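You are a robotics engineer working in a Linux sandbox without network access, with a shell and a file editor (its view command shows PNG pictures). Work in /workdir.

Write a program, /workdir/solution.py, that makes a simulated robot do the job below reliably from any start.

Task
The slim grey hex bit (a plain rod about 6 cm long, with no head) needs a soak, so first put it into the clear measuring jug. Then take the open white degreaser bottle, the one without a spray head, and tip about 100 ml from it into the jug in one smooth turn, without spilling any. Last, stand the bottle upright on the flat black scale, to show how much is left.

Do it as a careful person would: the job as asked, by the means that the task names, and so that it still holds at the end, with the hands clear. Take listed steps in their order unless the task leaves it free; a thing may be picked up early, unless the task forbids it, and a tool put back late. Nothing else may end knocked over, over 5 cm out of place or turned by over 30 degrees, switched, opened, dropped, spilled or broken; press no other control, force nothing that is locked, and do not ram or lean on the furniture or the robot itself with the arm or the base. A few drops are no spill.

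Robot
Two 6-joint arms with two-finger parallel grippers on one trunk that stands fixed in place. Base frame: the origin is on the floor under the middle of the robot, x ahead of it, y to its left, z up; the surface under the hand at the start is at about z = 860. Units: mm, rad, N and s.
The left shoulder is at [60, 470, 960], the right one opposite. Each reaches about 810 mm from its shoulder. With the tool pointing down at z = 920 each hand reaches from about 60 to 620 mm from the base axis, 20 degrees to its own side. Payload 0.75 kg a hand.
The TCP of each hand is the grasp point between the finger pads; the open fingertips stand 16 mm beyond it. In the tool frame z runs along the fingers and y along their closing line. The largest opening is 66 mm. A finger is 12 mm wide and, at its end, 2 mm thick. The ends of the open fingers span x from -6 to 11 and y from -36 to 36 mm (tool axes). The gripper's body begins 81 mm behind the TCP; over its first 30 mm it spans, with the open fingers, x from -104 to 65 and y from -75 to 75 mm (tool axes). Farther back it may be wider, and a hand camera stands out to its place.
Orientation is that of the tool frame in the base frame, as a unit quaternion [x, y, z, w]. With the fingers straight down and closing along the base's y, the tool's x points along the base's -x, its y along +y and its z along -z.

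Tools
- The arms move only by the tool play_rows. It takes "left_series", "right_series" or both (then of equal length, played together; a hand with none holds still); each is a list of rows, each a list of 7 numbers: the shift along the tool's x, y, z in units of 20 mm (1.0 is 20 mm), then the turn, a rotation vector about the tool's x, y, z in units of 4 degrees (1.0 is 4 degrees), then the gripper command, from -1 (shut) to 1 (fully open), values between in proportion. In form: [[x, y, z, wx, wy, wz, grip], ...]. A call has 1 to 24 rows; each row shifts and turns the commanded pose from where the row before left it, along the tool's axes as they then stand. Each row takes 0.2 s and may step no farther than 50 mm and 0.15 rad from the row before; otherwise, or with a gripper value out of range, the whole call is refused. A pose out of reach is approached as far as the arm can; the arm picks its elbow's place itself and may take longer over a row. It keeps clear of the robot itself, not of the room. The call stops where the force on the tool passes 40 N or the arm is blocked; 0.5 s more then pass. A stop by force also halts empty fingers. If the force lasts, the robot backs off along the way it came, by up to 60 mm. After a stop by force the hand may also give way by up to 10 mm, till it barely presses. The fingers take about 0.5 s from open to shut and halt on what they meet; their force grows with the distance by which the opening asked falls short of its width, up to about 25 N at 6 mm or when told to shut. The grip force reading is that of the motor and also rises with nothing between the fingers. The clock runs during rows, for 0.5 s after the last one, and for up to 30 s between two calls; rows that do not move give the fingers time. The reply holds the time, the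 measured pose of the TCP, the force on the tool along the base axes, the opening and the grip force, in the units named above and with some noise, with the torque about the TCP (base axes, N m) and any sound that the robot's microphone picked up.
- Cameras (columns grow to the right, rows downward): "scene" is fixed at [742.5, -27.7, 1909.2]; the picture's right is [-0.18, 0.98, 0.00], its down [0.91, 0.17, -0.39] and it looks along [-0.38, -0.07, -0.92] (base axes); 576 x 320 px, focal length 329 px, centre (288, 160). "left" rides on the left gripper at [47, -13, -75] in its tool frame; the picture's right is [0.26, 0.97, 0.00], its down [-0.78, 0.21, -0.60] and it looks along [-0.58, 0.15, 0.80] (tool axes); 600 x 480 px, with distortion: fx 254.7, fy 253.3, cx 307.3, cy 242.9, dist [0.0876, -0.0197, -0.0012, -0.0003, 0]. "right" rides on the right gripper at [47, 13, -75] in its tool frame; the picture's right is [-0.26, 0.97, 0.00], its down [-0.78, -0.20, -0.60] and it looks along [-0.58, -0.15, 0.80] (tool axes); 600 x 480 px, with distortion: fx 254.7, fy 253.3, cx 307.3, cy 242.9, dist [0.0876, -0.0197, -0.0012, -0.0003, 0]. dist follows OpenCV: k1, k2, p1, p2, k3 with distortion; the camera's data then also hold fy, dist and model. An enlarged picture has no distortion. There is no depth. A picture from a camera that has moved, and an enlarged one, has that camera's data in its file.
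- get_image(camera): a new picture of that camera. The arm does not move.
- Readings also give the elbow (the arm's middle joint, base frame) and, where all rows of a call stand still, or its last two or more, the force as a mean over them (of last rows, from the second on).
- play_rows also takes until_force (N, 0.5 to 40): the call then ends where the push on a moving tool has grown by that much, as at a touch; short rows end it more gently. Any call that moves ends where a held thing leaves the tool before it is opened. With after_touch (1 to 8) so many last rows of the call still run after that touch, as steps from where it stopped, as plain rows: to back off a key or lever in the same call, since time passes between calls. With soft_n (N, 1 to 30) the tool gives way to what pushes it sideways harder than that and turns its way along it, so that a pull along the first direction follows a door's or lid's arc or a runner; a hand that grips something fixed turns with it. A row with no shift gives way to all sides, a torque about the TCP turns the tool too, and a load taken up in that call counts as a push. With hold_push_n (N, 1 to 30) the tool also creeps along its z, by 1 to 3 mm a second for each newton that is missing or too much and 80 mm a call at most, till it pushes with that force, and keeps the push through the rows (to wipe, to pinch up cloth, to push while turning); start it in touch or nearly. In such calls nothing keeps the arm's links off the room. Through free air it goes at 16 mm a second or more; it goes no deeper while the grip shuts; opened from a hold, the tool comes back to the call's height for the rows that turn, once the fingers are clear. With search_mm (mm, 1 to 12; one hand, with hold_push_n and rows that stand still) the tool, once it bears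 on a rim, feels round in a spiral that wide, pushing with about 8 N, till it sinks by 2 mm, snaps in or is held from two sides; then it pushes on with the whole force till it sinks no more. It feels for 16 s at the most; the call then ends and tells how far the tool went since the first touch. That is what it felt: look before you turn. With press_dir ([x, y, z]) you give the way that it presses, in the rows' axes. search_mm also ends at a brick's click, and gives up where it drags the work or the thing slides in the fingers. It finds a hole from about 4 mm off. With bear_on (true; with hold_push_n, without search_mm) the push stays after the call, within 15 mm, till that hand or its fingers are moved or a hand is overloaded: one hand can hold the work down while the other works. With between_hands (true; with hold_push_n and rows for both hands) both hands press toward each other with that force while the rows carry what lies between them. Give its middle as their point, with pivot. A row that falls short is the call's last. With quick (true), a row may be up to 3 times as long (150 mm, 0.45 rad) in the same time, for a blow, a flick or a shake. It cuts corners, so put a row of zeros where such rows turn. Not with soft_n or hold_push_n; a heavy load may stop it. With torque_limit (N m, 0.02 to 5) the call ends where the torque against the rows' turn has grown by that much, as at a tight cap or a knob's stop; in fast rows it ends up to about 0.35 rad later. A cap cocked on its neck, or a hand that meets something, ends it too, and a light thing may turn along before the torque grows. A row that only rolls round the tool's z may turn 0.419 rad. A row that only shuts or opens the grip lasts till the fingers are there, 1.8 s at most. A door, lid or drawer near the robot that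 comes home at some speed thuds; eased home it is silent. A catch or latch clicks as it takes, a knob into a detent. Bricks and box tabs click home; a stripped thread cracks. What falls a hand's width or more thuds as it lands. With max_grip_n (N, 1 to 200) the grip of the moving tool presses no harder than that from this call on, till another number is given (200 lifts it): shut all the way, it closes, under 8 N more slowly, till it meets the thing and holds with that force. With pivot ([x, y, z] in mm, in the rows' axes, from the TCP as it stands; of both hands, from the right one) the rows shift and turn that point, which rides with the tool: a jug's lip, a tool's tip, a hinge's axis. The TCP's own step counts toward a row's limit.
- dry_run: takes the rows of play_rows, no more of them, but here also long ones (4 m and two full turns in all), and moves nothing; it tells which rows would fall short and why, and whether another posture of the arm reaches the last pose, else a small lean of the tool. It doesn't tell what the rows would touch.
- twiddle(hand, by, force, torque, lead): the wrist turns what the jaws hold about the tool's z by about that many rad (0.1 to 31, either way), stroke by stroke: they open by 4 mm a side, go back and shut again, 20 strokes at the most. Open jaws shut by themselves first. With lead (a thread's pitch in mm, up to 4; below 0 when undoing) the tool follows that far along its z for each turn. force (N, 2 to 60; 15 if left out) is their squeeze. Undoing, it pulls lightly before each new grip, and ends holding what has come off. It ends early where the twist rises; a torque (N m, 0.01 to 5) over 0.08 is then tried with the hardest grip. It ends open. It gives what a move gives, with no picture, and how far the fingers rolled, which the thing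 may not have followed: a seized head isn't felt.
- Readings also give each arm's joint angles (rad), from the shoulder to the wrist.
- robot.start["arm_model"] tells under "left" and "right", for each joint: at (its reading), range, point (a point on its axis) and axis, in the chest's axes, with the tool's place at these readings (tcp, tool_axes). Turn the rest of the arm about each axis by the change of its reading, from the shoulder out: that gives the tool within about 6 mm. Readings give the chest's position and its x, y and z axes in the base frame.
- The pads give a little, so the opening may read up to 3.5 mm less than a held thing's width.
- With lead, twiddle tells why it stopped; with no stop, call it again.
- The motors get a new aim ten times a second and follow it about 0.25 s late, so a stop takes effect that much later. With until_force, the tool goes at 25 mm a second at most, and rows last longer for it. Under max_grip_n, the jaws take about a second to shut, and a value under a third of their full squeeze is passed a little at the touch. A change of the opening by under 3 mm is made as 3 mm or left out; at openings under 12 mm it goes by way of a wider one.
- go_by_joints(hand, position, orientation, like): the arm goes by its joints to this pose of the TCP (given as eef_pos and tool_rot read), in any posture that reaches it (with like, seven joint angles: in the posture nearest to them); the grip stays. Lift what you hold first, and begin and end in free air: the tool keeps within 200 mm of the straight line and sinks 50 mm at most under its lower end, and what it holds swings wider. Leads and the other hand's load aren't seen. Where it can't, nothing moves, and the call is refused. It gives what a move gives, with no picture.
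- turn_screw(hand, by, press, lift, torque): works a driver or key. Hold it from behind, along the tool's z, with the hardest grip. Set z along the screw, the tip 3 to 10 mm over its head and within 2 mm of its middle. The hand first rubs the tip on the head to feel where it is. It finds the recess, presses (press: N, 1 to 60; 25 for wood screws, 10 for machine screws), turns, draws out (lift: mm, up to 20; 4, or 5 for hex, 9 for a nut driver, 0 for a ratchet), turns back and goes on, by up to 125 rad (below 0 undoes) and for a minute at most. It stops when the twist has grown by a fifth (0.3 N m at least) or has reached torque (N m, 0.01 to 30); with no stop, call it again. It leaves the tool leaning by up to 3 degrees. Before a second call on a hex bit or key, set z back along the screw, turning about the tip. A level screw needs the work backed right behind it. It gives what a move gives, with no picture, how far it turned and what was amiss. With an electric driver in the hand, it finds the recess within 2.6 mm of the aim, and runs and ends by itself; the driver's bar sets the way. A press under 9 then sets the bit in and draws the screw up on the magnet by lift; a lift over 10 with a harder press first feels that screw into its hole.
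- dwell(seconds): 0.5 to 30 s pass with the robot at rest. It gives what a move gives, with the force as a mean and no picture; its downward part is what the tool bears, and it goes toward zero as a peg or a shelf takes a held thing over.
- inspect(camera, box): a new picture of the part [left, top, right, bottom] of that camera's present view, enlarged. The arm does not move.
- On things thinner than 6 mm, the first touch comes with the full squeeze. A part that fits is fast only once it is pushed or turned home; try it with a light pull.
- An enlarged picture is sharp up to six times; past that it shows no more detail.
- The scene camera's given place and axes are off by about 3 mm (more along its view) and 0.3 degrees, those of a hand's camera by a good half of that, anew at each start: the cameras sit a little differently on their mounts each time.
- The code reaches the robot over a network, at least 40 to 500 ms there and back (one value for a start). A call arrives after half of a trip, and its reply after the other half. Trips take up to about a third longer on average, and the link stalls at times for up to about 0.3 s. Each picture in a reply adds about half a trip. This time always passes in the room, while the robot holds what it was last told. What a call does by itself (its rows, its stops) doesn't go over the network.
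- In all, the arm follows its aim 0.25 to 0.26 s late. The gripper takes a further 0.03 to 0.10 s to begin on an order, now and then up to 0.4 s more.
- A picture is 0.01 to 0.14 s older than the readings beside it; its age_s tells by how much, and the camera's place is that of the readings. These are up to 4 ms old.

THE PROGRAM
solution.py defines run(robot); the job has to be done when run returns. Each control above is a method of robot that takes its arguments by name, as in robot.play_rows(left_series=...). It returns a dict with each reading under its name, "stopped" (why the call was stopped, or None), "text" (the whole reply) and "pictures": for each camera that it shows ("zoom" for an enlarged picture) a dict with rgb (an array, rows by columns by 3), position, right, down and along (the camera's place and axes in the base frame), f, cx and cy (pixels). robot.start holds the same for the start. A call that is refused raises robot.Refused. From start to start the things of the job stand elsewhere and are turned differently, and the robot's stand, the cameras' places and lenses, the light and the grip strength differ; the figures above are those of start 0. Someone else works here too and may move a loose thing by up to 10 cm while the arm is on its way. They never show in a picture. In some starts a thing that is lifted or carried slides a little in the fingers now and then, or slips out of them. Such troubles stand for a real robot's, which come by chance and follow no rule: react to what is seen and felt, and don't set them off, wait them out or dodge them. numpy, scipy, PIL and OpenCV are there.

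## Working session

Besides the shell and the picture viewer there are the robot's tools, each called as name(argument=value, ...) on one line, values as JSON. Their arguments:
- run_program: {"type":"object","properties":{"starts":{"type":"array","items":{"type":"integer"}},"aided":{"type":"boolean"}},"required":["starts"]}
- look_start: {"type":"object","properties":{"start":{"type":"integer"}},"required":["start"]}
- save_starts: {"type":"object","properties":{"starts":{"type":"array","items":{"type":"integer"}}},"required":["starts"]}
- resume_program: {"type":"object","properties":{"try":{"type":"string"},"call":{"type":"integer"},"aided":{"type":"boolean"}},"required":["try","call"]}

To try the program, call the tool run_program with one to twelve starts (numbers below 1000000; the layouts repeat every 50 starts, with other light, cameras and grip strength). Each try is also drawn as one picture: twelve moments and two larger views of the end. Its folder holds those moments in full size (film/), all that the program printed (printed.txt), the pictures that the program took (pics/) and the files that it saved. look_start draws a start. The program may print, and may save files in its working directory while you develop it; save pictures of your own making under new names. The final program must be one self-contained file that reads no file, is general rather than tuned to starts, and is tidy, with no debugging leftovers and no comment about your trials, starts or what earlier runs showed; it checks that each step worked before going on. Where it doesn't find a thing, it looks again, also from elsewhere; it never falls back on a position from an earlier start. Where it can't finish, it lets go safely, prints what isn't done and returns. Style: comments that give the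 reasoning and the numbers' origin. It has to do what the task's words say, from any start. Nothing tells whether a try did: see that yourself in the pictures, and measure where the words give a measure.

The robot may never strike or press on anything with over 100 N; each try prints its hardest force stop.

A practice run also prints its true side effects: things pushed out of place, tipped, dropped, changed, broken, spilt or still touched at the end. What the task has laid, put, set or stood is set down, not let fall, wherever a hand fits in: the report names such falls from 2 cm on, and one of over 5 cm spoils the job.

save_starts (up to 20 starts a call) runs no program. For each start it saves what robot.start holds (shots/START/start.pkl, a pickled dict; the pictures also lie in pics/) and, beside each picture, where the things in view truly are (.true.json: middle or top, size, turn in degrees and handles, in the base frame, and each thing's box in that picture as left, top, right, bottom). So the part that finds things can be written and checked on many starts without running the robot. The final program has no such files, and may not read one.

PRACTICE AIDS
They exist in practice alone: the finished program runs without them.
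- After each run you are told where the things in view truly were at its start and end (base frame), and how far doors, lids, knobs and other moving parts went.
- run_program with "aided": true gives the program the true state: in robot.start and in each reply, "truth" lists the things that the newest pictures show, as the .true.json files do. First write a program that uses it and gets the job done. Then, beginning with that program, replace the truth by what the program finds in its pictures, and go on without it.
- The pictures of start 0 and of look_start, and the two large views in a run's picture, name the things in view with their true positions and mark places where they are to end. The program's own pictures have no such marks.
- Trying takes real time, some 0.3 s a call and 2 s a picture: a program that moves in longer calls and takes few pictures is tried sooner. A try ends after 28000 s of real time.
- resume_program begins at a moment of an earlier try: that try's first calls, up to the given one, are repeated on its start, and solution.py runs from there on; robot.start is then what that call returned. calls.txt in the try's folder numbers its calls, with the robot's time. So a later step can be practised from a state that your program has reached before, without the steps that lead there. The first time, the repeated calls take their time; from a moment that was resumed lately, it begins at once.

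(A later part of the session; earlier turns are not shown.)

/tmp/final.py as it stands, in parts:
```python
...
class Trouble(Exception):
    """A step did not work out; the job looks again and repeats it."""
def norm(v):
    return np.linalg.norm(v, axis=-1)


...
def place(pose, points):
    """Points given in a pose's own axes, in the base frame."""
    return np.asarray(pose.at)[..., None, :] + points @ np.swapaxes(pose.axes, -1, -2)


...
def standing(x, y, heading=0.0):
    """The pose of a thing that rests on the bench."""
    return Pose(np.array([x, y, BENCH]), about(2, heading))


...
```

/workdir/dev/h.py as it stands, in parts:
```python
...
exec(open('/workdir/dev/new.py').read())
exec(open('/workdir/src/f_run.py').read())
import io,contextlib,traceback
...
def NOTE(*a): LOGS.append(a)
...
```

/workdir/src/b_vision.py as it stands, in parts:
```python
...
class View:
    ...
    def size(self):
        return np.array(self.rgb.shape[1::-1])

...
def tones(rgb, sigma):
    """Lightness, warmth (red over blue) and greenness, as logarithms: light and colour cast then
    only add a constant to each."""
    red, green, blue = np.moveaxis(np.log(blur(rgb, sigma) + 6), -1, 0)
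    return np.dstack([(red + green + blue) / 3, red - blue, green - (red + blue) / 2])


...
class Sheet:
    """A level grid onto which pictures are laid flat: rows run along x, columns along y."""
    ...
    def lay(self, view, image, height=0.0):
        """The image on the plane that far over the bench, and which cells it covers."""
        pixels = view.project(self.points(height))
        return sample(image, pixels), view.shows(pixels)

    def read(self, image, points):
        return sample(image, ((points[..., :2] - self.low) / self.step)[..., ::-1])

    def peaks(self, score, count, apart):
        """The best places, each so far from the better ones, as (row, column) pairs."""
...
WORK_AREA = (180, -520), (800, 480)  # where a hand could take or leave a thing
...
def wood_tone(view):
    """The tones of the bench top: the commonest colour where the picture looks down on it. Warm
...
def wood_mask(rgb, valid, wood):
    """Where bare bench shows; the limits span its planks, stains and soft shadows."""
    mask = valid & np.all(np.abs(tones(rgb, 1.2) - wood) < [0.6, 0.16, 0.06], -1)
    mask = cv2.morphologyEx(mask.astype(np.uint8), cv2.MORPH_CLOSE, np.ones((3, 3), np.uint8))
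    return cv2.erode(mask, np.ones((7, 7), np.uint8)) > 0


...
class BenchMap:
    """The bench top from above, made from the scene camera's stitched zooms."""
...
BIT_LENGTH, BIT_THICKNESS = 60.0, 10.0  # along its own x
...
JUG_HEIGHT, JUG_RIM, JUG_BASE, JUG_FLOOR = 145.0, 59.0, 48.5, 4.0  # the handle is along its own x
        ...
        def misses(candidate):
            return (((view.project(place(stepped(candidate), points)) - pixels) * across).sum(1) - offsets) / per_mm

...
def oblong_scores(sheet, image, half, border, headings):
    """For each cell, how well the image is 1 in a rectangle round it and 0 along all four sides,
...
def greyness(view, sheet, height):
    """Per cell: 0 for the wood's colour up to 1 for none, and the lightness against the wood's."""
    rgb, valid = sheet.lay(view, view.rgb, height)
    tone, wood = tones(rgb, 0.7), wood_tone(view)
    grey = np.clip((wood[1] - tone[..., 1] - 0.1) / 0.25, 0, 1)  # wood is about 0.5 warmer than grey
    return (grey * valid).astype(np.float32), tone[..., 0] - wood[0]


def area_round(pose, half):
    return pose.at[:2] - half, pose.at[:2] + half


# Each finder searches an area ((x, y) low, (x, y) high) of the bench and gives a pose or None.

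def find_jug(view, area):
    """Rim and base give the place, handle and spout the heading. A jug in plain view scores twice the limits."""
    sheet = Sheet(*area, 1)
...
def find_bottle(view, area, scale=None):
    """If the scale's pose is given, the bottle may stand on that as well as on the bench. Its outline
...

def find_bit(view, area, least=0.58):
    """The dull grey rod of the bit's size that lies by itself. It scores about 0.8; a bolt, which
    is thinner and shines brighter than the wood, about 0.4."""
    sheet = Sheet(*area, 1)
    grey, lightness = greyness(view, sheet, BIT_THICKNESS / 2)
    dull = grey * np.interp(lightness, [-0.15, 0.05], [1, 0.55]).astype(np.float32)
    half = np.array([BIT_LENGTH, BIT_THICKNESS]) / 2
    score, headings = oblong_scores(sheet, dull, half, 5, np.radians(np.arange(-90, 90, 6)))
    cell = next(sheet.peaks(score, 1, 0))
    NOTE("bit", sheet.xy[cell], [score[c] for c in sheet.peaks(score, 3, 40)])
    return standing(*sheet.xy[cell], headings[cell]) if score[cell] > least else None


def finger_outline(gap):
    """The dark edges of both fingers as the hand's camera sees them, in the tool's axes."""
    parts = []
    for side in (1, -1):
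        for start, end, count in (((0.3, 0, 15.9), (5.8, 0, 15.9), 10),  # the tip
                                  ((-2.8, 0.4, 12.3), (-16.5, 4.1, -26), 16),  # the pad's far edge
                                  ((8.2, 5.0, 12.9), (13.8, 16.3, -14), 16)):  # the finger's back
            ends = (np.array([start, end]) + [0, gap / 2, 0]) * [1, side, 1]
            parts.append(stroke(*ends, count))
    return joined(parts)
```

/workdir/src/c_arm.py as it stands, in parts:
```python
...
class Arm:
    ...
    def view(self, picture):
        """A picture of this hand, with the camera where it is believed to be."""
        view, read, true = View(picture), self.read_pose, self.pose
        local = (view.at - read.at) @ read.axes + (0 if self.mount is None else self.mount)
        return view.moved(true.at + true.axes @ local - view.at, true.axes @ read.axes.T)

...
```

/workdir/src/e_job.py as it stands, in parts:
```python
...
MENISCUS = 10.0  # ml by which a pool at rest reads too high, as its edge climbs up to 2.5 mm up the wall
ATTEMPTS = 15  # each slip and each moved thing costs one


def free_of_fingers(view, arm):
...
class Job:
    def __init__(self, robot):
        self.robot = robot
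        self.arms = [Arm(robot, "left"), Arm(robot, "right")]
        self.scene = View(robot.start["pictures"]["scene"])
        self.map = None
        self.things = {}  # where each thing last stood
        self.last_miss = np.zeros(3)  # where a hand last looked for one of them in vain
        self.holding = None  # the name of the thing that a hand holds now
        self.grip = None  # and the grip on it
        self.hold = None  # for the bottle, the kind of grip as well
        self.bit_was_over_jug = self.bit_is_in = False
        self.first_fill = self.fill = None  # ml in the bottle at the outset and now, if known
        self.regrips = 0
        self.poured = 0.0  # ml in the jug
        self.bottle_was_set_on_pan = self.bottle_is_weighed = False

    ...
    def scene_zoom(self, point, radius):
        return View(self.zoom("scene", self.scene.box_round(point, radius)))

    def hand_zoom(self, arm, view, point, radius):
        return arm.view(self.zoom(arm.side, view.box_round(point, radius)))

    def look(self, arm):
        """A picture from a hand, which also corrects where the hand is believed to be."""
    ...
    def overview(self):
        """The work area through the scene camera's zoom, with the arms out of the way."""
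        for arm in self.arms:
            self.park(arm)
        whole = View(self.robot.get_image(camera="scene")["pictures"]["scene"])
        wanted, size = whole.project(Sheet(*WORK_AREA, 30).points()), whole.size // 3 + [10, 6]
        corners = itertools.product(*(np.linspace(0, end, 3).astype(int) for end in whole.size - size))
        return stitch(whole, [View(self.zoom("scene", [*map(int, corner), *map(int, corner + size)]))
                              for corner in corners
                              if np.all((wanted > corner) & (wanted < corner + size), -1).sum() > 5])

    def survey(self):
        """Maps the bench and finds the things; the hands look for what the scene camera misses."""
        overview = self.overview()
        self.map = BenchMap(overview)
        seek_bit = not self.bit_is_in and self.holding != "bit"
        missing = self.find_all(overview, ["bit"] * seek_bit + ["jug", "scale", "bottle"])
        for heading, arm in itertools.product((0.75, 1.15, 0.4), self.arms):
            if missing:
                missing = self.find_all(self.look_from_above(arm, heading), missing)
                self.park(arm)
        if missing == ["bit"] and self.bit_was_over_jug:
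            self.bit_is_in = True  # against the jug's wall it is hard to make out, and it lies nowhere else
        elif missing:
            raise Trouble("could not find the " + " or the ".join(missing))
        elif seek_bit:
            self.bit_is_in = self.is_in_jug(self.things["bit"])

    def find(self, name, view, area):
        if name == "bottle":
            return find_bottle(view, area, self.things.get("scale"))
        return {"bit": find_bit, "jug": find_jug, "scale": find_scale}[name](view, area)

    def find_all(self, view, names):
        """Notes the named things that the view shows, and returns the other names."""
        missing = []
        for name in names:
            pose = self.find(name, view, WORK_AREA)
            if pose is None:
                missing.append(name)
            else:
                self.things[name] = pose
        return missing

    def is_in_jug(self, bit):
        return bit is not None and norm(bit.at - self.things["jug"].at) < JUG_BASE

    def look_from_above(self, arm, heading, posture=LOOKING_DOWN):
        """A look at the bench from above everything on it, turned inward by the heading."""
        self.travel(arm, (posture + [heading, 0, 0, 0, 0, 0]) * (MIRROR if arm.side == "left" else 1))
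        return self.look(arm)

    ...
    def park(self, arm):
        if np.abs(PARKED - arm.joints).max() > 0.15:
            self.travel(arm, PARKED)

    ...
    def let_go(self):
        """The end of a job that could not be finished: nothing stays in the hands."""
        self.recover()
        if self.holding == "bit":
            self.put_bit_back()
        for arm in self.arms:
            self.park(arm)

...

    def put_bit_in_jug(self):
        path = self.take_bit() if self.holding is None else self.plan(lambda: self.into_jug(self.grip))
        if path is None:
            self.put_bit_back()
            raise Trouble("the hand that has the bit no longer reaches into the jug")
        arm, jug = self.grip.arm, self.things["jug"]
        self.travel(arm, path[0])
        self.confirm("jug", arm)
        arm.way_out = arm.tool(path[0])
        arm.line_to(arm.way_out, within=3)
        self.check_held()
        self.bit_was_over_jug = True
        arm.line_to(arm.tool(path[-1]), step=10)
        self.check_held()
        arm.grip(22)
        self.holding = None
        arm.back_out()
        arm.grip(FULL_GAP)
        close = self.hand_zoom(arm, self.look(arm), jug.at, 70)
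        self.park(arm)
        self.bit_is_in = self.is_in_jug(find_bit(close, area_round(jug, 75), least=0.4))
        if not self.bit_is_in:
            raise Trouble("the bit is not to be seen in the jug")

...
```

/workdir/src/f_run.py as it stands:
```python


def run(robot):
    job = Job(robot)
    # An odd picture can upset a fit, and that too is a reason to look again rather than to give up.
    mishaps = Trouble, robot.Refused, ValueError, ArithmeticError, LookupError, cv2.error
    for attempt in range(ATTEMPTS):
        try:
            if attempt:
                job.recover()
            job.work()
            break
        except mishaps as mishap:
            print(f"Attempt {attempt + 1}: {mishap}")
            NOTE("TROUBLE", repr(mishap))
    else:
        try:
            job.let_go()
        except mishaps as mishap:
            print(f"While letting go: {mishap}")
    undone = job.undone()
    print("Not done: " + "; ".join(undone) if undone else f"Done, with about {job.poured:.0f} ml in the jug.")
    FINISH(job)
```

```bash
cd /workdir && cat runs/*/printed.txt | grep Attempt | sed 's/Attempt [0-9]*: //' | cut -c1-70 | sort | uniq -c | sort -rn; grep -l "bit is not in the fingers" runs/*/printed.txt; cat src/c_arm.py
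```

```text
     16 the bottle is no longer where it was
     15 the jug is no longer where it was
     15 the bottle has slid in the fingers
      7 there is no way to carry the bottle
      7 there is no room to pour and watch
      7 the bottle is not to be seen on the scale
      7 the bench is not in the picture
      6 the bit is no longer where it was
      5 the scale is no longer where it was
      5 the jug is not to be seen
      4 the bit is not to be seen
      3 the left hand was stopped: stopped in row 4 (left hand): the force on 
      3 the left hand was stopped: stopped in row 1 (left hand): the held thin
      3 the bit is not to be seen in the jug
      2 the right hand was stopped: stopped in row 9 (right hand): the held th
      2 the right hand was stopped: stopped in row 5 (right hand): the force o
      2 the right hand was stopped: stopped in row 3 (right hand): the force o
      2 the left hand was stopped: stopped in row 9 (left hand): the held thin
      2 the left hand was stopped: stopped in row 5 (left hand): the force on 
      1 too little has run into the jug
      1 the right hand was stopped: stopped in row 8 (right hand): the force o
      1 the right hand was stopped: stopped in row 7 (right hand): the held th
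      1 the right hand was stopped: stopped in row 7 (right hand): the force o
      1 the right hand was stopped: stopped in row 6 (right hand): the force o
      1 the right hand was stopped: stopped in row 5 (right hand): the held th
      1 the right hand was stopped: stopped in row 4 (right hand): the force o
      1 the right hand was stopped: stopped in row 3 (right hand): the held th
      1 the left hand was stopped: stopped in row 5 (left hand): the held thin
      1 the left hand was stopped: stopped in row 4 (left hand): the held thin
      1 the left hand was stopped: stopped in row 3 (left hand): the held thin
      1 the left hand was stopped: stopped in row 3 (left hand): the force on 
      1 the left hand was stopped: stopped in row 2 (left hand): the force on 
      1 the bottle is not where the right hand expects it
      1 the bottle is not where the left hand expects it
      1 the bottle is not to be seen
      1 row 1 steps farther than a row can; nothing moved
# ----------------------------------------------------------------------------------------- arms

# From robot.start["arm_model"]. Joints: turn, shoulder, elbow, forearm roll, wrist bend, tool roll.
UPPER_ARM, FOREARM, HAND_LENGTH = np.array([60.0, 0.0, 300.0]), 300.0, 200.0
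# The wrist stays bent one way, away from the straight posture in which both rolls would race. The
# elbow stays bent too: near straight, its friction reads as a force that stops the arm in free air.
JOINT_RANGE = np.array([(-3.05, 3.05), (-1.0, 1.22), (0.63, 3.1), (-3.05, 3.05), (0.16, 2.19), (-3.05, 3.05)]).T
SPARE_SHARES = np.array([1, 1, 3.4, 1, 1, 1])  # at long reach, a few mm take much of the elbow's range
PARKED = np.array([0.0, -0.34, 1.58, 0.0, 1.9, 0.0])  # hand down, 30 cm over the bench, off to its side
LOOKING_DOWN = np.array([0.0, 0.0, 1.15, 0.0, 1.75, 0.0])  # postures of the right arm, as high as that
LOOKING_AHEAD = np.array([0.0, -0.2, 1.75, -1.2, 0.7, -2.0])
MIRROR = np.array([-1, 1, 1, -1, 1, -1])
FULL_GAP = 66.0


def arm_points(shoulder, joints):
    """Elbow, wrist and tool pose for joint angles."""
    q = np.moveaxis(joints, -1, 0)
    elbow = shoulder + about(2, q[0]) @ about(1, q[1]) @ UPPER_ARM
    forearm = about(2, q[0]) @ about(1, q[1] + q[2])
    wrist = elbow + FOREARM * forearm[..., 2]
    axes = forearm @ about(2, q[3]) @ about(1, q[4]) @ about(2, q[5])
    return elbow, wrist, Pose(wrist + HAND_LENGTH * axes[..., 2], axes)


def arm_joints(shoulder, pose):
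    """Joint angles for tool poses, elbow up. Out of reach the elbow comes out straight, so out of range."""
    wrist = pose.at - HAND_LENGTH * pose.axes[..., 2] - shoulder
    span, upper = norm(wrist), norm(UPPER_ARM)
    slope = np.arctan2(norm(wrist[..., :2]), wrist[..., 2])
    at_shoulder = np.arccos(np.clip((upper ** 2 + span ** 2 - FOREARM ** 2) / (2 * upper * span), -1, 1))
    at_wrist = np.arccos(np.clip((FOREARM ** 2 + span ** 2 - upper ** 2) / (2 * FOREARM * span), -1, 1))
    lean, forearm = slope - at_shoulder - np.arctan2(UPPER_ARM[0], UPPER_ARM[2]), slope + at_wrist
    m = np.swapaxes(about(2, heading_of(wrist)) @ about(1, forearm), -1, -2) @ pose.axes
    return np.stack([heading_of(wrist), lean, forearm - lean, heading_of(m[..., 2]),
                     np.arccos(np.clip(m[..., 2, 2], -1, 1)), np.arctan2(m[..., 2, 1], -m[..., 2, 0])], -1)


def tool_axes(heading, pitch, roll):
    """A tool that points along a heading and so far below level; at roll 0 its camera is underneath."""
    return about(2, heading) @ about(1, np.pi / 2 + np.asarray(pitch)) @ about(2, roll)


def between(start, end, step=8.0, lever=150.0):
    """Poses along the straight way from one pose to another; a turn counts as its arc at the lever's end."""
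    rotation = turn_of(end.axes @ start.axes.T)
    shares = np.linspace(0, 1, 2 + int(max(norm(end.at - start.at), lever * norm(rotation)) / step))[:, None]
    return Pose(start.at + shares * (end.at - start.at), turn(shares * rotation) @ start.axes)


class Arm:
    """One arm. Its poses are the true ones: the readings, corrected by what its camera has seen."""

    # How far the zero of each joint and the shoulder's place (rad, mm) are likely to be off.
    LIKELY_ERRORS = np.array([0.02, 0.02, 0.02, 0.05, 0.03, 0.05, 7, 7, 2])

    def __init__(self, robot, side):
        self.robot, self.side = robot, side
        self.shoulder = np.array([60.0, 470.0 if side == "left" else -470.0, 960.0])
        self.reply = robot.start
        self.aim = self.read_pose  # the commanded pose, from which the next row counts
        self.opening = FULL_GAP  # the commanded gap
        self.errors = np.zeros(9)
        self.sightings = []  # joint readings, each with the place and axes that the tool truly had
        self.mount = None  # where the camera truly sits, against its given place, in tool axes
        self.caution = 1.0  # the share of the usual room that plans leave to obstacles and joint limits
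        self.way_out = None  # in a tight place, the pose from which the hand came in
        # Friction and weight: how far each joint's command must lead it to move it down and up.
        self.lead = np.array([(-3, -36, -6, -5, -5, -4), (3, 0, 6, 5, 5, 4)]) / 1000

    def reading(self, name):
        return self.reply[f"{self.side}_{name}"]

    @property
    def gap(self):
        return self.reading("finger_gap")

    @property
    def read_pose(self):
        return Pose(np.array(self.reading("eef_pos"), float), Rotation.from_quat(self.reading("tool_rot")).as_matrix())

    @property
    def pose(self):
        return self.true_pose(self.solve(self.read_pose), self.errors)

    @property
    def joints(self):
        return self.solve(self.pose)

    def tool(self, joints):
        return arm_points(self.shoulder, joints)[2]

    def solve(self, poses):
        return arm_joints(self.shoulder, poses)

    def true_pose(self, read_joints, errors):
        return shifted(self.tool(read_joints + errors[:6]), errors[6:])

    def as_read(self, joints):
        """The joint readings at which the tool truly stands where these joints would put it."""
        return self.solve(shifted(self.tool(joints), -self.errors[6:])) - self.errors[:6]

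    def reaches(self, joints, spare=0.07):
        """Whether the joints stay in range; the spare is for the command's lead and later corrections."""
        read, spare = self.as_read(joints), min(spare, spare * self.caution) * SPARE_SHARES
        return np.all((read > JOINT_RANGE[0] + spare) & (read < JOINT_RANGE[1] - spare), -1)

    def can_follow(self, path, spare=0.07):
        return self.reaches(path, spare).all() and np.abs(np.diff(path, axis=0)).max(initial=0) < 0.4

    def sighted_at(self, pose):
        """Fits the errors to all sightings, each good to about 1 mm and 0.2 degrees; the last counts most."""
        self.sightings.append((self.solve(self.read_pose), *pose))
        read, at, axes = map(np.array, zip(*self.sightings))
        weights = np.r_[[0.5] * (len(at) - 1), 1][:, None]

        def misses(scaled):
            tool = self.true_pose(read, scaled * self.LIKELY_ERRORS)
            off = np.c_[at - tool.at, 300 * turn_of(axes @ tool.axes.swapaxes(1, 2))]
            return np.r_[(off * weights).ravel(), scaled]

        fit = least_squares(misses, self.errors / self.LIKELY_ERRORS, loss="soft_l1", f_scale=1.5)
        self.errors = fit.x * self.LIKELY_ERRORS

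    def view(self, picture):
        """A picture of this hand, with the camera where it is believed to be."""
        view, read, true = View(picture), self.read_pose, self.pose
        local = (view.at - read.at) @ read.axes + (0 if self.mount is None else self.mount)
        return view.moved(true.at + true.axes @ local - view.at, true.axes @ read.axes.T)

    def play(self, aims, **options):
        """Sends commanded poses as rows, with more in between where they lie over 50 mm or 0.15 rad apart."""
        legs = [between(last, aim, step=48, lever=330) for last, aim in zip([self.aim, *aims], aims)]
        aims = [Pose(at, axes) for leg in legs for at, axes in zip(leg.at[1:], leg.axes[1:])]
        for first in range(0, len(aims), 24):
            batch = aims[first:first + 24]
            rows = [[*map(float, (aim.at - last.at) @ last.axes / 20),
                     *map(float, np.degrees(turn_of(last.axes.T @ aim.axes)) / 4), 2 * self.opening / FULL_GAP - 1]
                    for last, aim in zip([self.aim, *batch], batch)]
            self.reply, self.aim = self.robot.play_rows(**{f"{self.side}_series": rows}, **options), batch[-1]
            FORCE(self)
            if self.reply["stopped"]:
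                self.aim = self.read_pose  # a stop leaves the command where the hand is
                raise Trouble(f"the {self.side} hand was stopped: {self.reply['stopped']}")
            if np.abs(self.solve(self.aim) - self.solve(self.read_pose))[:3].max() > 0.16:
                self.settle_at(self.solve(self.read_pose))
                raise Trouble(f"the {self.side} arm fell short of its way")

    def settle_at(self, read_joints):
        """A move by the robot's own planner, after which the command is known again."""
        self.aim = self.tool(read_joints)
        mirror = MIRROR if self.side == "left" else 1  # the left arm counts its turns the other way
        self.reply = self.robot.go_by_joints(hand=self.side, position=self.aim.at.tolist(),
                                             orientation=Rotation.from_matrix(self.aim.axes).as_quat().tolist(),
                                             like=np.insert(read_joints * mirror, 2, 0).tolist())

    def step_through(self, stations, pressing=False):
        """Moves to one posture a row, each joint led by what it needs for its direction. Unless the
        hand is pressing on something, what a joint then lacks shows the lead for the next time."""
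        if not self.reaches(stations, -0.02).all():
            raise Trouble(f"the way is out of the {self.side} arm's reach")
        before, stations = self.solve(self.read_pose), self.as_read(stations)
        lead, aims, sense = self.solve(self.aim) - before, [], np.zeros(6)
        for last, station in zip([before, *stations], stations):
            sense = np.where(np.abs(station - last) > 0.001, np.sign(station - last), sense)
            wanted = np.where(sense > 0, self.lead[1], np.where(sense < 0, self.lead[0], lead))
            lead = lead + np.clip(wanted - lead, -0.02, 0.02) if len(stations) > 1 else wanted
            aims.append(self.tool(station + lead))
        self.play(aims)
        after = self.solve(self.read_pose)
        moved, short = (after - before) * sense > 0.002, stations[-1] - after
        for j in () if pressing else np.flatnonzero(sense):
            upward = int(sense[j] > 0)
            change = np.clip(lead[j] + short[j] - self.lead[upward, j], -0.02, 0.02)
            self.lead[upward, j] += change
            self.lead[1 - upward, j] += change / 2 * moved[j]
        self.lead.sort(axis=0)  # friction never helps
        LEAD(self, sense, short)

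    def follow(self, path, step=25.0, pressing=False):
        """Moves along a path of joint angles, easing in and out, by about `step` mm a row at most."""
        if not self.can_follow(path, -0.02):
            raise Trouble(f"the way is out of the {self.side} arm's reach")
        poses = self.tool(path)
        turns = norm(turn_of(poses.axes[1:] @ np.swapaxes(poses.axes[:-1], 1, 2)))
        way = np.r_[0, np.cumsum(np.maximum(norm(np.diff(poses.at, axis=0)), 230 * turns) + 1e-9)]
        count = int(way[-1] / step + min(3, way[-1] / 8)) + 1
        pace = np.minimum(np.minimum(np.arange(count) + 1, count - np.arange(count)), 4)
        stations = np.stack([np.interp(np.cumsum(pace) / pace.sum() * way[-1], way, q) for q in path.T], 1)
        self.step_through(stations, pressing)

    def line_to(self, pose, step=15.0, within=None, pressing=False):
        """Moves the tool straight to a pose; with `within`, creeps on till it is that near."""
        for _ in range(4 if within else 1):
            self.follow(self.solve(between(self.pose, pose)), step, pressing)
            if within and norm(self.pose.at - pose.at) < within:
                break
        NOTE("line", self.side, self.pose.at - pose.at, np.degrees(turn_of(self.pose.axes @ pose.axes.T)), _)

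    def back_out(self):
        """Leaves a tight place by the straight way on which the hand came in."""
        way_out, self.way_out = self.way_out, None
        if way_out is not None:
            self.line_to(way_out)

    def ease(self):
        """Takes the strain off the joints, which otherwise creep on by some millimetres."""
        self.play([self.tool(self.solve(self.read_pose) + self.lead.mean(0))])

    def grip(self, opening, **options):
        self.opening = opening
        self.play([self.aim] * 4, **options)
```

```bash
cd /workdir && cat src/d_room.py
```

```text
# ------------------------------------------------------------------------------- keeping clear

CLUTTER = 50.0  # the small parts on the bench are no higher
CAMERA_AT = np.array([47.0, 13.0, -75.0])  # on the right hand, in tool axes; mirrored on the left
CAMERA_LOOKS = np.array([-0.58, -0.15, 0.80])


def box_points(low, high, spacing=14):
    """Points on the faces of a box, close enough that nothing on the bench fits between them."""
    lines = [np.linspace(a, b, 2 + int((b - a) / spacing)) for a, b in zip(low, high)]
    points = np.stack(np.meshgrid(*lines), -1).reshape(-1, 3)
    return points[np.any((points == low) | (points == high), axis=1)]


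# Rail, motor, cable bracket and the camera (on either side), in tool axes, measured in pictures.
HAND_BODY = np.concatenate([box_points(*box) for box in (
    ((-20, -75, -96), (29, 75, -71)), ((-40, -20, -130), (8, 20, -96)),
    ((-112, -25, -135), (-65, 25, -92)), ((34, -26, -90), (62, 26, -62)))])
# Slices of a finger: z, lowest and highest x, thickness.
FINGER = np.array([(16, -2, 8, 3), (0, -7, 11, 10), (-14, -12, 14, 17), (-30, -18, 22, 22),
                   (-42, -24, 27, 27), (-55, -27, 27, 28)], float)
BOTTLE_SKIN = np.concatenate([ring(bottle_radius(z), z, 14)[0] for z in (*range(2, 135, 14), 140, 155, 172, 188)])


def finger_points(gap):
    return np.array([(x, side * (gap / 2 + out), z) for z, low, high, thick in FINGER
                     for x in (low, (low + high) / 2, high) for out in (0, thick) for side in (1, -1)])


def arm_balls(arm, joints, carried):
    """Centres and radii of balls that make up hand and arm; `carried` are more points in tool axes."""
    elbow, wrist, tool = arm_points(arm.shoulder, joints)
    hand = place(tool, np.r_[HAND_BODY, carried])
    root = tool.at - 125 * tool.axes[..., 2]
    links = [np.moveaxis(np.linspace(a, b, n), 0, -2) for a, b, n in ((root, wrist, 5), (wrist, elbow, 12))]
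    return np.concatenate([hand, *links], -2), np.r_[np.zeros(hand.shape[-2]), [30] * 5, [36] * 12]


def to_segment(radial, height, start, end):
    """The distance to a straight piece of a round body's wall."""
    dr, dz = end[0] - start[0], end[1] - start[1]
    share = np.clip(((radial - start[0]) * dr + (height - start[1]) * dz) / (dr * dr + dz * dz), 0, 1)
    return np.hypot(radial - start[0] - share * dr, height - start[1] - share * dz)


def to_box(points, low, high):
    return norm(np.maximum(np.maximum(low - points, points - high), 0))


# An obstacle is a function that gives the distances of points from it.

def jug_obstacle(jug, hollow=False):
    def distance(points):
        local = (points - jug.at) @ jug.axes
        radial, height = norm(local[..., :2]), local[..., 2]
        wall = to_segment(radial, height, (JUG_BASE, 0), (JUG_RIM, JUG_HEIGHT)) - 1
        handle = to_box(local, np.array([JUG_RIM - 4, -JUG_HANDLE_HALF, 25]),
                        np.array([JUG_HANDLE_END, JUG_HANDLE_HALF, 135]))
        if hollow:
            return np.minimum(wall, handle)
        inside = radial < JUG_BASE + (JUG_RIM - JUG_BASE) * height / JUG_HEIGHT
        spout = to_box(local, np.array([-JUG_SPOUT_END, -12, 120]), np.array([-JUG_BASE, 12, JUG_HEIGHT]))
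        return np.minimum(np.where(inside, height - JUG_HEIGHT, wall), np.minimum(handle, spout))
    return distance


def bottle_obstacle(bottle):
    corners = [(BOTTLE_RADIUS, 0), (BOTTLE_RADIUS, 132), (FLANGE_RADIUS, 164), (FLANGE_RADIUS, BOTTLE_HEIGHT),
               (0, BOTTLE_HEIGHT)]

    def distance(points):
        radial, height = norm((points - bottle.at)[..., :2]), points[..., 2] - bottle.at[2]
        wall = np.min([to_segment(radial, height, a, b) for a, b in zip(corners, corners[1:])], 0)
        return np.where(radial < bottle_radius(height), -wall, wall)
    return distance


def balls_obstacle(centres, radii):
    """The other arm, or all that it sweeps; 15 mm more, as the robot shuns its own parts."""
    tree = cKDTree(centres.reshape(-1, 3))
    sizes = np.r_[np.broadcast_to(radii, centres.shape[:-1]).ravel(), 0]

    def distance(points):
        gaps, nearest = tree.query(points, distance_upper_bound=130)
        return gaps - sizes[nearest] - 15
    return distance


def floor_obstacle(height):
    return lambda points: points[..., 2] - BENCH - height


def far_side_obstacle(scale):
    """Tall things stand behind the scale, and the camera's mast stands at the robot's middle."""
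    return lambda points: np.minimum(scale.at[0] + 135 - points[..., 0], norm(points[..., :2]) - 90)


def clearance(arm, joints, carried, obstacles):
    """For each posture, the least distance of hand, arm and load from the obstacles."""
    centres, radii = arm_balls(arm, joints, carried)
    return np.min([(obstacle(centres) - radii).min(-1) for obstacle in obstacles], 0)


def joint_path(*stations):
    """Evenly through the given postures, in steps that move the hand by about a centimetre."""
    return np.concatenate([np.linspace(a, b, 2 + int(norm((b - a) * [50, 50, 35, 20, 20, 10])))
                           for a, b in zip(stations, stations[1:])])


def free_way(arm, start, goal, carried, obstacles):
    """A path between two postures that keeps 30 mm clear, or near a tight end no less than that end
    does; or None. Random steps, most of them upward, branch out from both ends until two branches meet."""
    ends = np.array([start, goal])
    room, places = clearance(arm, ends, carried, obstacles)[:, None], arm.tool(ends).at[:, None]

    def clear(a, b):
        path = joint_path(a, b)
        needed = (room - 2 + norm(arm.tool(path).at - places) / 15).min(0)
        return np.all(clearance(arm, path, carried, obstacles) > np.minimum(needed, 30))

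    random, trees, branch = np.random.default_rng(0), ([[start]], [[goal]]), [start]
    for count in range(1500):
        own, facing = trees[count % 2], trees[1 - count % 2]
        if count:
            branch = own[random.integers(len(own))]
            step = random.uniform(0.05, 1) * random.normal([0, -0.3, 0, 0, 0, 0], [0.2, 0.2, 0.25, 0.3, 0.3, 0.3])
            branch = branch + [branch[-1] + step]
            if not (arm.reaches(branch[-1], 0.02) and clear(*branch[-2:])):
                continue
            own.append(branch)
        nearest = min(facing, key=lambda other: norm(other[-1] - branch[-1]) + other[-1][1])
        if clear(branch[-1], nearest[-1]):
            stations = (branch + nearest[::-1])[::-1 if count % 2 else 1]
            for k in range(len(stations) - 2, 0, -1):  # leaves out the corners that are not needed
                if clear(stations[k - 1], stations[k + 1]):
                    del stations[k]
            return joint_path(*stations)
    return None


def combinations(**choices):
    """Every combination of the choices, as one array for each."""
    return [grid.ravel() for grid in np.meshgrid(*choices.values(), indexing="ij")]


def viewpoints(arm, eyes, target, obstacles):
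    """Postures with the camera at one of the eyes and the target in the part of the picture that the
    fingers leave free, the best first."""
    mirror = np.array([1, -1 if arm.side == "left" else 1, 1])
    index, swing, pitch, roll = combinations(
        index=np.arange(len(eyes)), swing=np.radians(np.arange(-180, 180, 20)),
        pitch=np.radians([0, 15, 30, 45, 60, 75, 90]), roll=(0, np.pi))
    axes = tool_axes(heading_of(target - arm.shoulder) + swing, pitch, roll)
    sight = np.einsum("ni,nij->nj", unit(target - eyes[index]), axes)
    joints = arm.solve(Pose(eyes[index] - axes @ (CAMERA_AT * mirror), axes))
    off = np.degrees(np.arccos(sight @ unit(CAMERA_LOOKS * mirror + [0.15, 0, 0.1])))
    fit = arm.reaches(joints, 0.12) & (off < 17)
    if not fit.any():
        return []
    gaps = clearance(arm, joints[fit], finger_points(FULL_GAP), obstacles)
    merit = np.minimum(gaps, 25) - off[fit] / 3 - norm(joints[fit] - PARKED)
    return [joints[fit][k] for k in np.argsort(-merit) if gaps[k] > 10]


# ------------------------------------------------------------------------ ways to hold and move

BIT_OPENING = 28.0  # 8 mm to spare on each side of the bit, and narrow enough for the jug
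Grip = namedtuple("Grip", "arm path held")  # the path ends at the thing; held is its pose in tool axes
HELD_GAPS = {"bit": (6, 15), "bottle": (22, 31)}  # their widths, less what the pads give


def tool_for(poses, held):
    """The tool poses that bring a held thing to the given poses."""
    axes = poses.axes @ held.axes.T
    return Pose(poses.at - axes @ held.at, axes)


def bit_load(held):
    """Points on the bit and on the fingers, as these are when they have let it go."""
    skin = box_points((-BIT_LENGTH / 2, -6, 0), (BIT_LENGTH / 2, 6, BIT_THICKNESS))
    return np.r_[finger_points(20), place(held, skin)]


def bit_grips(arm, bit, obstacles):
    """The best grips across the bit with the fingertips on the bench, as (merit, grip). The tool may
    lean along the bit, for reach and to keep its wide rail away from the jug and the bottle."""
    flip, swing, pitch, roll, cant, along = combinations(
        flip=(0, np.pi), swing=np.radians([0, -12, 12, -24, 24]), pitch=np.radians([90, 75, 62, 48]),
        roll=(0, np.pi), cant=np.radians([0, -12, 12]), along=(-18, 0, 18))
    heading = heading_of(bit.axes[:, 0]) + flip
    axes = turn(level(heading) * cant[:, None]) @ tool_axes(heading + swing, pitch, roll)
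    fingers = finger_points(BIT_OPENING)
    at = bit.at + along[:, None] * level(heading) - axes @ [3, 0, 11]  # the middle of the pads' ends
    at[:, 2] = BENCH - (axes[:, 2] @ fingers.T).min(1)
    backs = np.linspace(70, 0, 8)[:, None]
    paths = arm.solve(Pose(at[:, None] - backs * axes[:, None, :, 2], axes[:, None].repeat(len(backs), 1)))
    under_body = at[:, 2] - BENCH + (axes[:, 2] @ HAND_BODY.T).min(1)
    grips = []
    for k in np.flatnonzero(arm.reaches(paths).all(1) & (under_body > 10)):
        gap = clearance(arm, paths[k, ::2][::-1], fingers, obstacles).min()
        gap = min(gap, clearance(arm, paths[k, -1], fingers, obstacles))
        # Leaning, and gripping the near end, lets the bit hang deepest in the jug.
        hang = np.cos(pitch[k]) * (BIT_LENGTH / 2 - along[k])
        merit = min(gap, 25) + min(under_body[k], 25) / 3 + hang / 8 - 20 * abs(swing[k]) - 35 * abs(cant[k])
        if gap > 4 + 6 * arm.caution and arm.can_follow(paths[k]):
            lying = Pose(bit.at, about(2, heading[k] + swing[k]))  # the pads turn it into line with them
            grips.append((merit, Grip(arm, paths[k], relative(lying, Pose(at[k], axes[k])))))
    return sorted(grips, key=lambda grip: -grip[0])[:6]


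def way_into_jug(grip, jug, obstacles):
    """A path from over the jug straight down into it, as deep as the hand fits; or None."""
    arm, carried = grip.arm, bit_load(grip.held)
    swing, pitch, aside, ahead = combinations(
        swing=np.radians(np.arange(-180, 180, 20)), pitch=np.radians([90, 80, 68, 58]),
        aside=(0, -12, 12), ahead=(0, 12))
    radial = heading_of(jug.at - arm.shoulder)
    axes = turn(level(radial + np.pi / 2) * (pitch - np.pi / 2)[:, None]) @ tool_axes(radial + swing, np.pi / 2, 0)
    middle = jug.at + aside[:, None] * axes[..., 0] * [1, 1, 0] + ahead[:, None] * level(radial)
    lowest = (axes[:, 2] @ carried.T).min(1)
    obstacles = obstacles + [jug_obstacle(jug, hollow=True)]
    for depth in (52, 38, 22, 5):
        heights = np.linspace(JUG_HEIGHT + 25 - lowest, JUG_HEIGHT - depth, 14).T[..., None]
        paths = arm.solve(Pose(middle[:, None] + heights * UP, axes[:, None].repeat(14, 1)))
        usable = np.flatnonzero(arm.reaches(paths).all(1))
        if len(usable):
            gaps = clearance(arm, paths[usable][:, [4, 7, 10, 13]], carried, obstacles).min(1)
            best = np.argmax(np.minimum(gaps, 16) - 2 * np.abs(swing[usable]))
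            if gaps[best] > 11 and arm.can_follow(paths[usable[best]]):
                return paths[usable[best]]
    return None


# The bottle is 70 mm wide and the jaws open 66, so it is taken by the neck, from the side and with
# the camera on top. The pads go between the ring (172 mm up) and the lip (188 mm), so that they
# lie flat and stay dry. A pose of the held bottle has its x along the tool's heading.
NECK_GRIP_HEIGHT = 179.3
PAD_FLAT = 8.5, 16.0  # along the tool's z; farther in, the pads fall away
NECK_IN_TOOL = np.array([2.5, 0.0, 11.0])
CARRY_HEIGHT = CLUTTER + 15
# The heading is given as a swing from the line to the shoulder. Its sign cannot change while the
# bottle is held: at no swing a joint would have to pass its stop.
SWINGS = np.radians([25, 18, 35, 48, 62])
Hold = namedtuple("Hold", "arm sign pitch")
Goal = namedtuple("Goal", "hold pose pour post", defaults=(None, None))  # for a pour: whence it is watched
Trip = namedtuple("Trip", "goal start route")


def neck_hold(hold):
    """The bottle's pose in the tool's axes."""
    axes = tool_axes(0.0, hold.pitch, np.pi)
    return relative(Pose(np.zeros(3), np.eye(3)), Pose(NECK_GRIP_HEIGHT * UP - axes @ NECK_IN_TOOL, axes))


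def upright(arm, feet, swings):
    return Pose(feet, about(2, heading_of(feet - arm.shoulder) + swings))


def swing_of(arm, bottle):
    return heading_of(bottle.axes[:, 0] @ about(2, heading_of(bottle.at - arm.shoulder)))


def lifted(bottle, height=CARRY_HEIGHT):
    return Pose(np.r_[bottle.at[:2], BENCH + height], bottle.axes)


def bottle_load(held):
    return np.r_[finger_points(2 * NECK_RADIUS), place(held, BOTTLE_SKIN)]


def drawn_back(tool, by=75):
    return shifted(tool, -by * tool.axes[:, 2])


def standing_poses(hold, foot, obstacles):
    """The poses in which the hand can take the bottle from that spot or leave it there, the best first."""
    arm, held, options = hold.arm, neck_hold(hold), []
    for swing in hold.sign * SWINGS:
        bottle = upright(arm, foot, swing)
        path = arm.solve(between(drawn_back(tool_for(bottle, held)), tool_for(bottle, held)))
        above = arm.solve(tool_for(lifted(bottle), held))
        if arm.can_follow(path) and arm.reaches(above):
            gap = clearance(arm, path, finger_points(FULL_GAP), obstacles).min()
            if gap > 9 + 11 * arm.caution:
                options.append((min(gap, 30) + 50 * min(above[2], 1.05), bottle))  # room, and a bent elbow
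    return [bottle for _, bottle in sorted(options, key=lambda option: -option[0])]


def carry_route(hold, start, end, obstacles, edge):
    """The upright bottle's poses from above one pose to above another: straight if that is clear,
    else with the least detour, and only as the last resort high enough to pass over the jug.
    With full caution its foot stays over the bench, whose near edge is at that x."""
    arm, held, a, b = hold.arm, neck_hold(hold), lifted(start).at, lifted(end).at
    across, rise = np.cross(UP, unit(b - a)), (JUG_HEIGHT + 35 - CARRY_HEIGHT) * UP
    routes = [[a, b]] + [[a, a + share * (b - a) + side * across, b]
                         for side in (50, -50, 100, -100, 160, -160, 230, -230) for share in (0.5, 0.2, 0.8)]
    routes += [[a, a + first * (b - a) + rise, a + last * (b - a) + rise, b]
               for first, last in ((0, 1), (0, 0.6), (0.4, 1))]
    for corners in routes:
        feet = np.concatenate([np.linspace(p, q, 4 + int(norm(q - p) / 12)) for p, q in zip(corners, corners[1:])])
        if arm.caution == 1 and feet[:, 0].min() < min(edge + 20, a[0] - 1):
            continue
        route = upright(arm, feet, np.linspace(swing_of(arm, start), swing_of(arm, end), len(feet)))
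        path = arm.solve(tool_for(route, held))
        if arm.can_follow(path[3:], 0.04):  # the start itself has been reached, or was checked
            gaps = clearance(arm, path, bottle_load(held), obstacles)
            if gaps.min() > max(min(18, gaps[0] - 3, gaps[-1] - 3), min(6, gaps[0] - 1)):
                return route
    return None


# Pouring: the bottle starts upright beside the jug and turns about the tool's heading, so that its
# weight bears on the pads' faces and cannot twist it between them.
Pour = namedtuple("Pour", "jug heading side")
STEEPEST = np.radians(108)
# Tilts in degrees, and the mouth's distance from the jug's axis and its height at each. The flank
# keeps 2 cm from the rim. The mouth ends short of the middle, as the stream carries on, and so high
# that the gripper's rail, then on end, just clears the rim.
POUR_WAY = np.array([(0, 128, BOTTLE_HEIGHT + CARRY_HEIGHT), (30, 78, 252), (45, 42, 249), (56, 18, 243),
                     (70, 15, 230), (90, 15, 220)]).T
# The share of the tilt after each row. The turn fits into one call, so that it never halts: it goes
# by about 7 degrees a row while nothing can run out, and eases through the last 10. The way back
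# cuts the stream at once.
TIP_PACE = np.interp(np.arange(23), [0, 2, 11, 14, 17, 22], [3, 7.3, 7.3, 3, 1.3, 0.6])
BACK_PACE = np.interp(np.arange(23), [0, 1, 17, 22], [3, 5, 5, 1])
TIP_SHARES, BACK_SHARES = np.cumsum(TIP_PACE) / TIP_PACE.sum(), 1 - np.cumsum(BACK_PACE) / BACK_PACE.sum()


def pouring(pour, tilts):
    """The bottle's poses at these tilts."""
    tilts = np.asarray(tilts, float)[..., None]
    toward = level(pour.heading + pour.side * np.pi / 2)
    short, height = (np.interp(np.degrees(tilts), POUR_WAY[0], column) for column in POUR_WAY[1:])
    mouth = pour.jug.at - short * toward + height * UP
    axes = turn(np.cross(UP, toward) * tilts) @ about(2, pour.heading)
    return Pose(mouth - BOTTLE_HEIGHT * axes[..., 2], axes)


def pours(hold, jug, obstacles):
    """The pours that can be made with this hold, as (clearance, pour, the arm's whole path)."""
    arm, held = hold.arm, neck_hold(hold)
    for swing, side in itertools.product(hold.sign * np.radians([20, 30, 42, 55, 70]), (1, -1)):
        pour = Pour(jug, heading_of(jug.at - arm.shoulder) + swing, side)
        path = arm.solve(tool_for(pouring(pour, np.linspace(0, STEEPEST, 30)), held))
        if arm.can_follow(path, 0.09) and swing_of(arm, pouring(pour, 0.0)) * hold.sign > 0:
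            gap = clearance(arm, path, bottle_load(held), obstacles).min()
            if gap > 10:
                yield gap, pour, path


def watch_posts(watcher, jug, obstacles):
    """The postures from which a hand sees the jug's foot from the side, and not through the handle."""
    heading, distance, height = combinations(heading=np.radians(np.arange(0, 360, 15)),
                                             distance=(190, 240, 290), height=(100, 135))
    eyes = jug.at + distance[:, None] * level(heading) + height[:, None] * UP
    return viewpoints(watcher, eyes[level(heading) @ jug.axes[:, 0] < 0.85], jug.at + 40 * UP,
                      obstacles + [floor_obstacle(CLUTTER)])


def post_for(pour, sweep, watcher, posts):
    """The best of the posts that is clear of all that the pour sweeps, with no bottle in its view; or None."""
    toward_bottle = unit(pouring(pour, 0.0).at - pour.jug.at)
    for post in posts:
        if unit(watcher.tool(post).at - pour.jug.at) @ toward_bottle < 0.5:
            if clearance(watcher, post, finger_points(FULL_GAP), [sweep]) > 25:
                return post
    return None
```

```bash
cd /workdir && python3 - <<'EOF'
import re
def sub(f,a,b):
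    s=open(f).read(); assert s.count(a)==1,(f,a,s.count(a)); open(f,'w').write(s.replace(a,b))
V='src/b_vision.py'; E='src/e_job.py'; C='src/c_arm.py'; R='src/f_run.py'
s=open(V).read()
a=s.index('def find_bit('); b=s.index('def finger_outline(')
s=s[:a]+'''def find_bit(view, area, least=0.58):
    """The dull grey rod of the bit's size. It scores about 0.8; a bolt, which is thinner and shines
    brighter than the wood, about 0.4. A label or an edge of a larger thing can score as high as
    the bit, but has no bare bench on one of its sides."""
    sheet = Sheet(*area, 1)
    grey, lightness = greyness(view, sheet, BIT_THICKNESS / 2)
    dull = grey * np.interp(lightness, [-0.15, 0.05], [1, 0.55]).astype(np.float32)
    score, headings = oblong_scores(sheet, dull, np.array([BIT_LENGTH, BIT_THICKNESS]) / 2, 5, ROD_HEADINGS)
    bare = wood_mask(*sheet.lay(view, view.rgb), wood_tone(view)).astype(np.float32)
    strip = np.array(list(itertools.product(range(-25, 26, 5), (13, 17, 21, 25), [0])))
    NOTE("bit", *[(*sheet.xy[c], score[c]) for c in sheet.peaks(score, 3, 40)])
    for cell in sheet.peaks(score, 4, 40):
        bit = standing(*sheet.xy[cell], headings[cell])
        beside = min(sheet.read(bare, place(bit, strip * [1, side, 1])).mean() for side in (1, -1))
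        if score[cell] > least and beside > 0.35:
            return bit
    return None


def holds_bit(view, jug):
    """Whether a bar shows on the jug's floor. Glare makes the floor both lighter and greyer than the
    wood, so lightness plus warmth hardly changes over it, but drops on the bit. An empty floor
    scores about 0.1; the bit 0.8, and half of that where a face of it glints."""
    sheet = Sheet(*area_round(jug, 80), 1)
    tone = tones(sheet.lay(view, view.rgb, JUG_FLOOR + BIT_THICKNESS / 2)[0], 1.0)[..., :2].sum(-1)
    drop = cv2.morphologyEx(tone, cv2.MORPH_BLACKHAT, cv2.getStructuringElement(cv2.MORPH_ELLIPSE, (19, 19)))
    bar = np.interp(drop, [0.15, 0.4], [0, 1]).astype(np.float32)
    score, _ = oblong_scores(sheet, bar, np.array([25, 4]), 6, ROD_HEADINGS)  # less the bright tip and the edges
    NOTE("bar in jug", score[norm(sheet.xy - jug.at[:2]) < JUG_BASE - 10].max())
    return score[norm(sheet.xy - jug.at[:2]) < JUG_BASE - 10].max() > 0.3


'''+s[b:]
open(V,'w').write(s)
sub(V,'''# Each finder searches an area ((x, y) low, (x, y) high) of the bench and gives a pose or None.
''','''# Each finder searches an area ((x, y) low, (x, y) high) of the bench and gives a pose or None.
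ROD_HEADINGS = np.radians(np.arange(-90, 90, 6))  # between two of them, the bit's ends are under 2 mm off

''')
s=open(E).read()
a=s.index('    def survey(self):'); b=s.index('    def look_from_above(')
s=s[:a]+'''    def survey(self):
        """Maps the bench and finds the things on it."""
        overview = self.overview()
        self.map = BenchMap(overview)
        if missing := self.seek(["jug", "scale", "bottle"], overview, WORK_AREA):
            raise Trouble("could not find the " + " or the ".join(missing))
        if not self.bit_is_in and self.holding != "bit":
            self.seek_bit(overview)

    def seek_bit(self, overview):
        """Finds out whether the bit is in the jug, and if not, where it lies."""
        jug = self.things["jug"]
        if self.bit_was_over is None:
            found = not self.seek(["bit"], overview, WORK_AREA)
            if not (found or holds_bit(overview, jug)):
                raise Trouble("could not find the bit")
        else:  # it can only be in the jug or, had that been moved just then, on the bench right there
            found = not (holds_bit(overview, jug) or self.seek(["bit"], overview, area_round(self.bit_was_over, 100)))
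        self.bit_is_in = not found or norm(self.things["bit"].at - jug.at) < JUG_BASE

    def seek(self, names, overview, area):
        """The hands look for what the scene camera misses. Returns the names of what is still missing."""
        missing = self.find_all(names, overview, area)
        for heading, arm in itertools.product((0.75, 1.15, 0.4), self.arms):
            if missing:
                missing = self.find_all(missing, self.look_from_above(arm, heading), area)
                self.park(arm)
        return missing

    def find(self, name, view, area):
        if name == "bottle":
            return find_bottle(view, area, self.things.get("scale"))
        return {"bit": find_bit, "jug": find_jug, "scale": find_scale}[name](view, area)

    def find_all(self, names, view, area):
        """Notes the named things that the view shows, and returns the other names."""
        missing = []
        for name in names:
            pose = self.find(name, view, area)
            if pose is None:
                missing.append(name)
            else:
                self.things[name] = pose
        return missing

'''+s[b:]
open(E,'w').write(s)
sub(E,'''        self.bit_was_over_jug = self.bit_is_in = False
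''','''        self.bit_was_over = None  # the jug's pose, once the bit has been held over its mouth
        self.bit_is_in = False
''')
sub(E,'''    def put_bit_in_jug(self):
''','''    def put_bit_in_jug(self):
        self.bit_was_over = None
''')
sub(E,"        self.bit_was_over_jug = True\n","        self.bit_was_over = jug\n")
sub(E,'''        close = self.hand_zoom(arm, self.look(arm), jug.at, 70)
        self.park(arm)
        self.bit_is_in = self.is_in_jug(find_bit(close, area_round(jug, 75), least=0.4))
''','''        self.park(arm)
        self.bit_is_in = holds_bit(self.scene_zoom(jug.at, 200), jug)
''')
sub(E,'''ATTEMPTS = 15  # each slip and each moved thing costs one
''','''ATTEMPTS = 15  # each slip and each moved thing costs one
KNOCKS = 3  # if the hands meet something unforeseen this often, trying on would only do harm
''')
sub(C,'''        self.way_out = None  # in a tight place, the pose from which the hand came in
''','''        self.way_out = None  # in a tight place, the pose from which the hand came in
        self.knocks = 0  # stops other than for a thing that has left the fingers
''')
sub(C,'''                self.aim = self.read_pose  # a stop leaves the command where the hand is
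''','''                self.aim = self.read_pose  # a stop leaves the command where the hand is
                self.knocks += "held thing" not in self.reply["stopped"]
''')
sub(R,'''            NOTE("TROUBLE", repr(mishap))
    else:
        try:
            job.let_go()
        except mishaps as mishap:
            print(f"While letting go: {mishap}")
    undone = job.undone()
    print("Not done: " + "; ".join(undone) if undone else f"Done, with about {job.poured:.0f} ml in the jug.")
''','''            NOTE("TROUBLE", repr(mishap))
        if sum(arm.knocks for arm in job.arms) >= KNOCKS:
            break
    if undone := job.undone():
        try:
            job.let_go()
        except mishaps as mishap:
            print(f"While letting go: {mishap}")
    print("Not done: " + "; ".join(undone) if undone else f"Done, with about {job.poured:.0f} ml in the jug.")
''')
EOF
grep -h "held thin" runs/03*/printed.txt | head -3; grep -n "is_in_jug\|bit_was_over_jug\|find_all" dev/h.py dev/dbg.py dev/x3*.py src/*.py; python3 dev/final.py
```

```text
Attempt 2: the right hand was stopped: stopped in row 9 (right hand): the held thing left the tool; the commanded pose is now the measured one
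Attempt 3: the right hand was stopped: stopped in row 7 (right hand): the held thing left the tool; the commanded pose is now the measured one
Attempt 2: the left hand was stopped: stopped in row 1 (left hand): the held thing left the tool; the commanded pose is now the measured one
src/e_job.py:129:        missing = self.find_all(names, overview, area)
src/e_job.py:132:                missing = self.find_all(missing, self.look_from_above(arm, heading), area)
src/e_job.py:141:    def find_all(self, names, view, area):
unused {'_', '__init__'}
  unused in scale_outline {'eye'}
2011 lines
```

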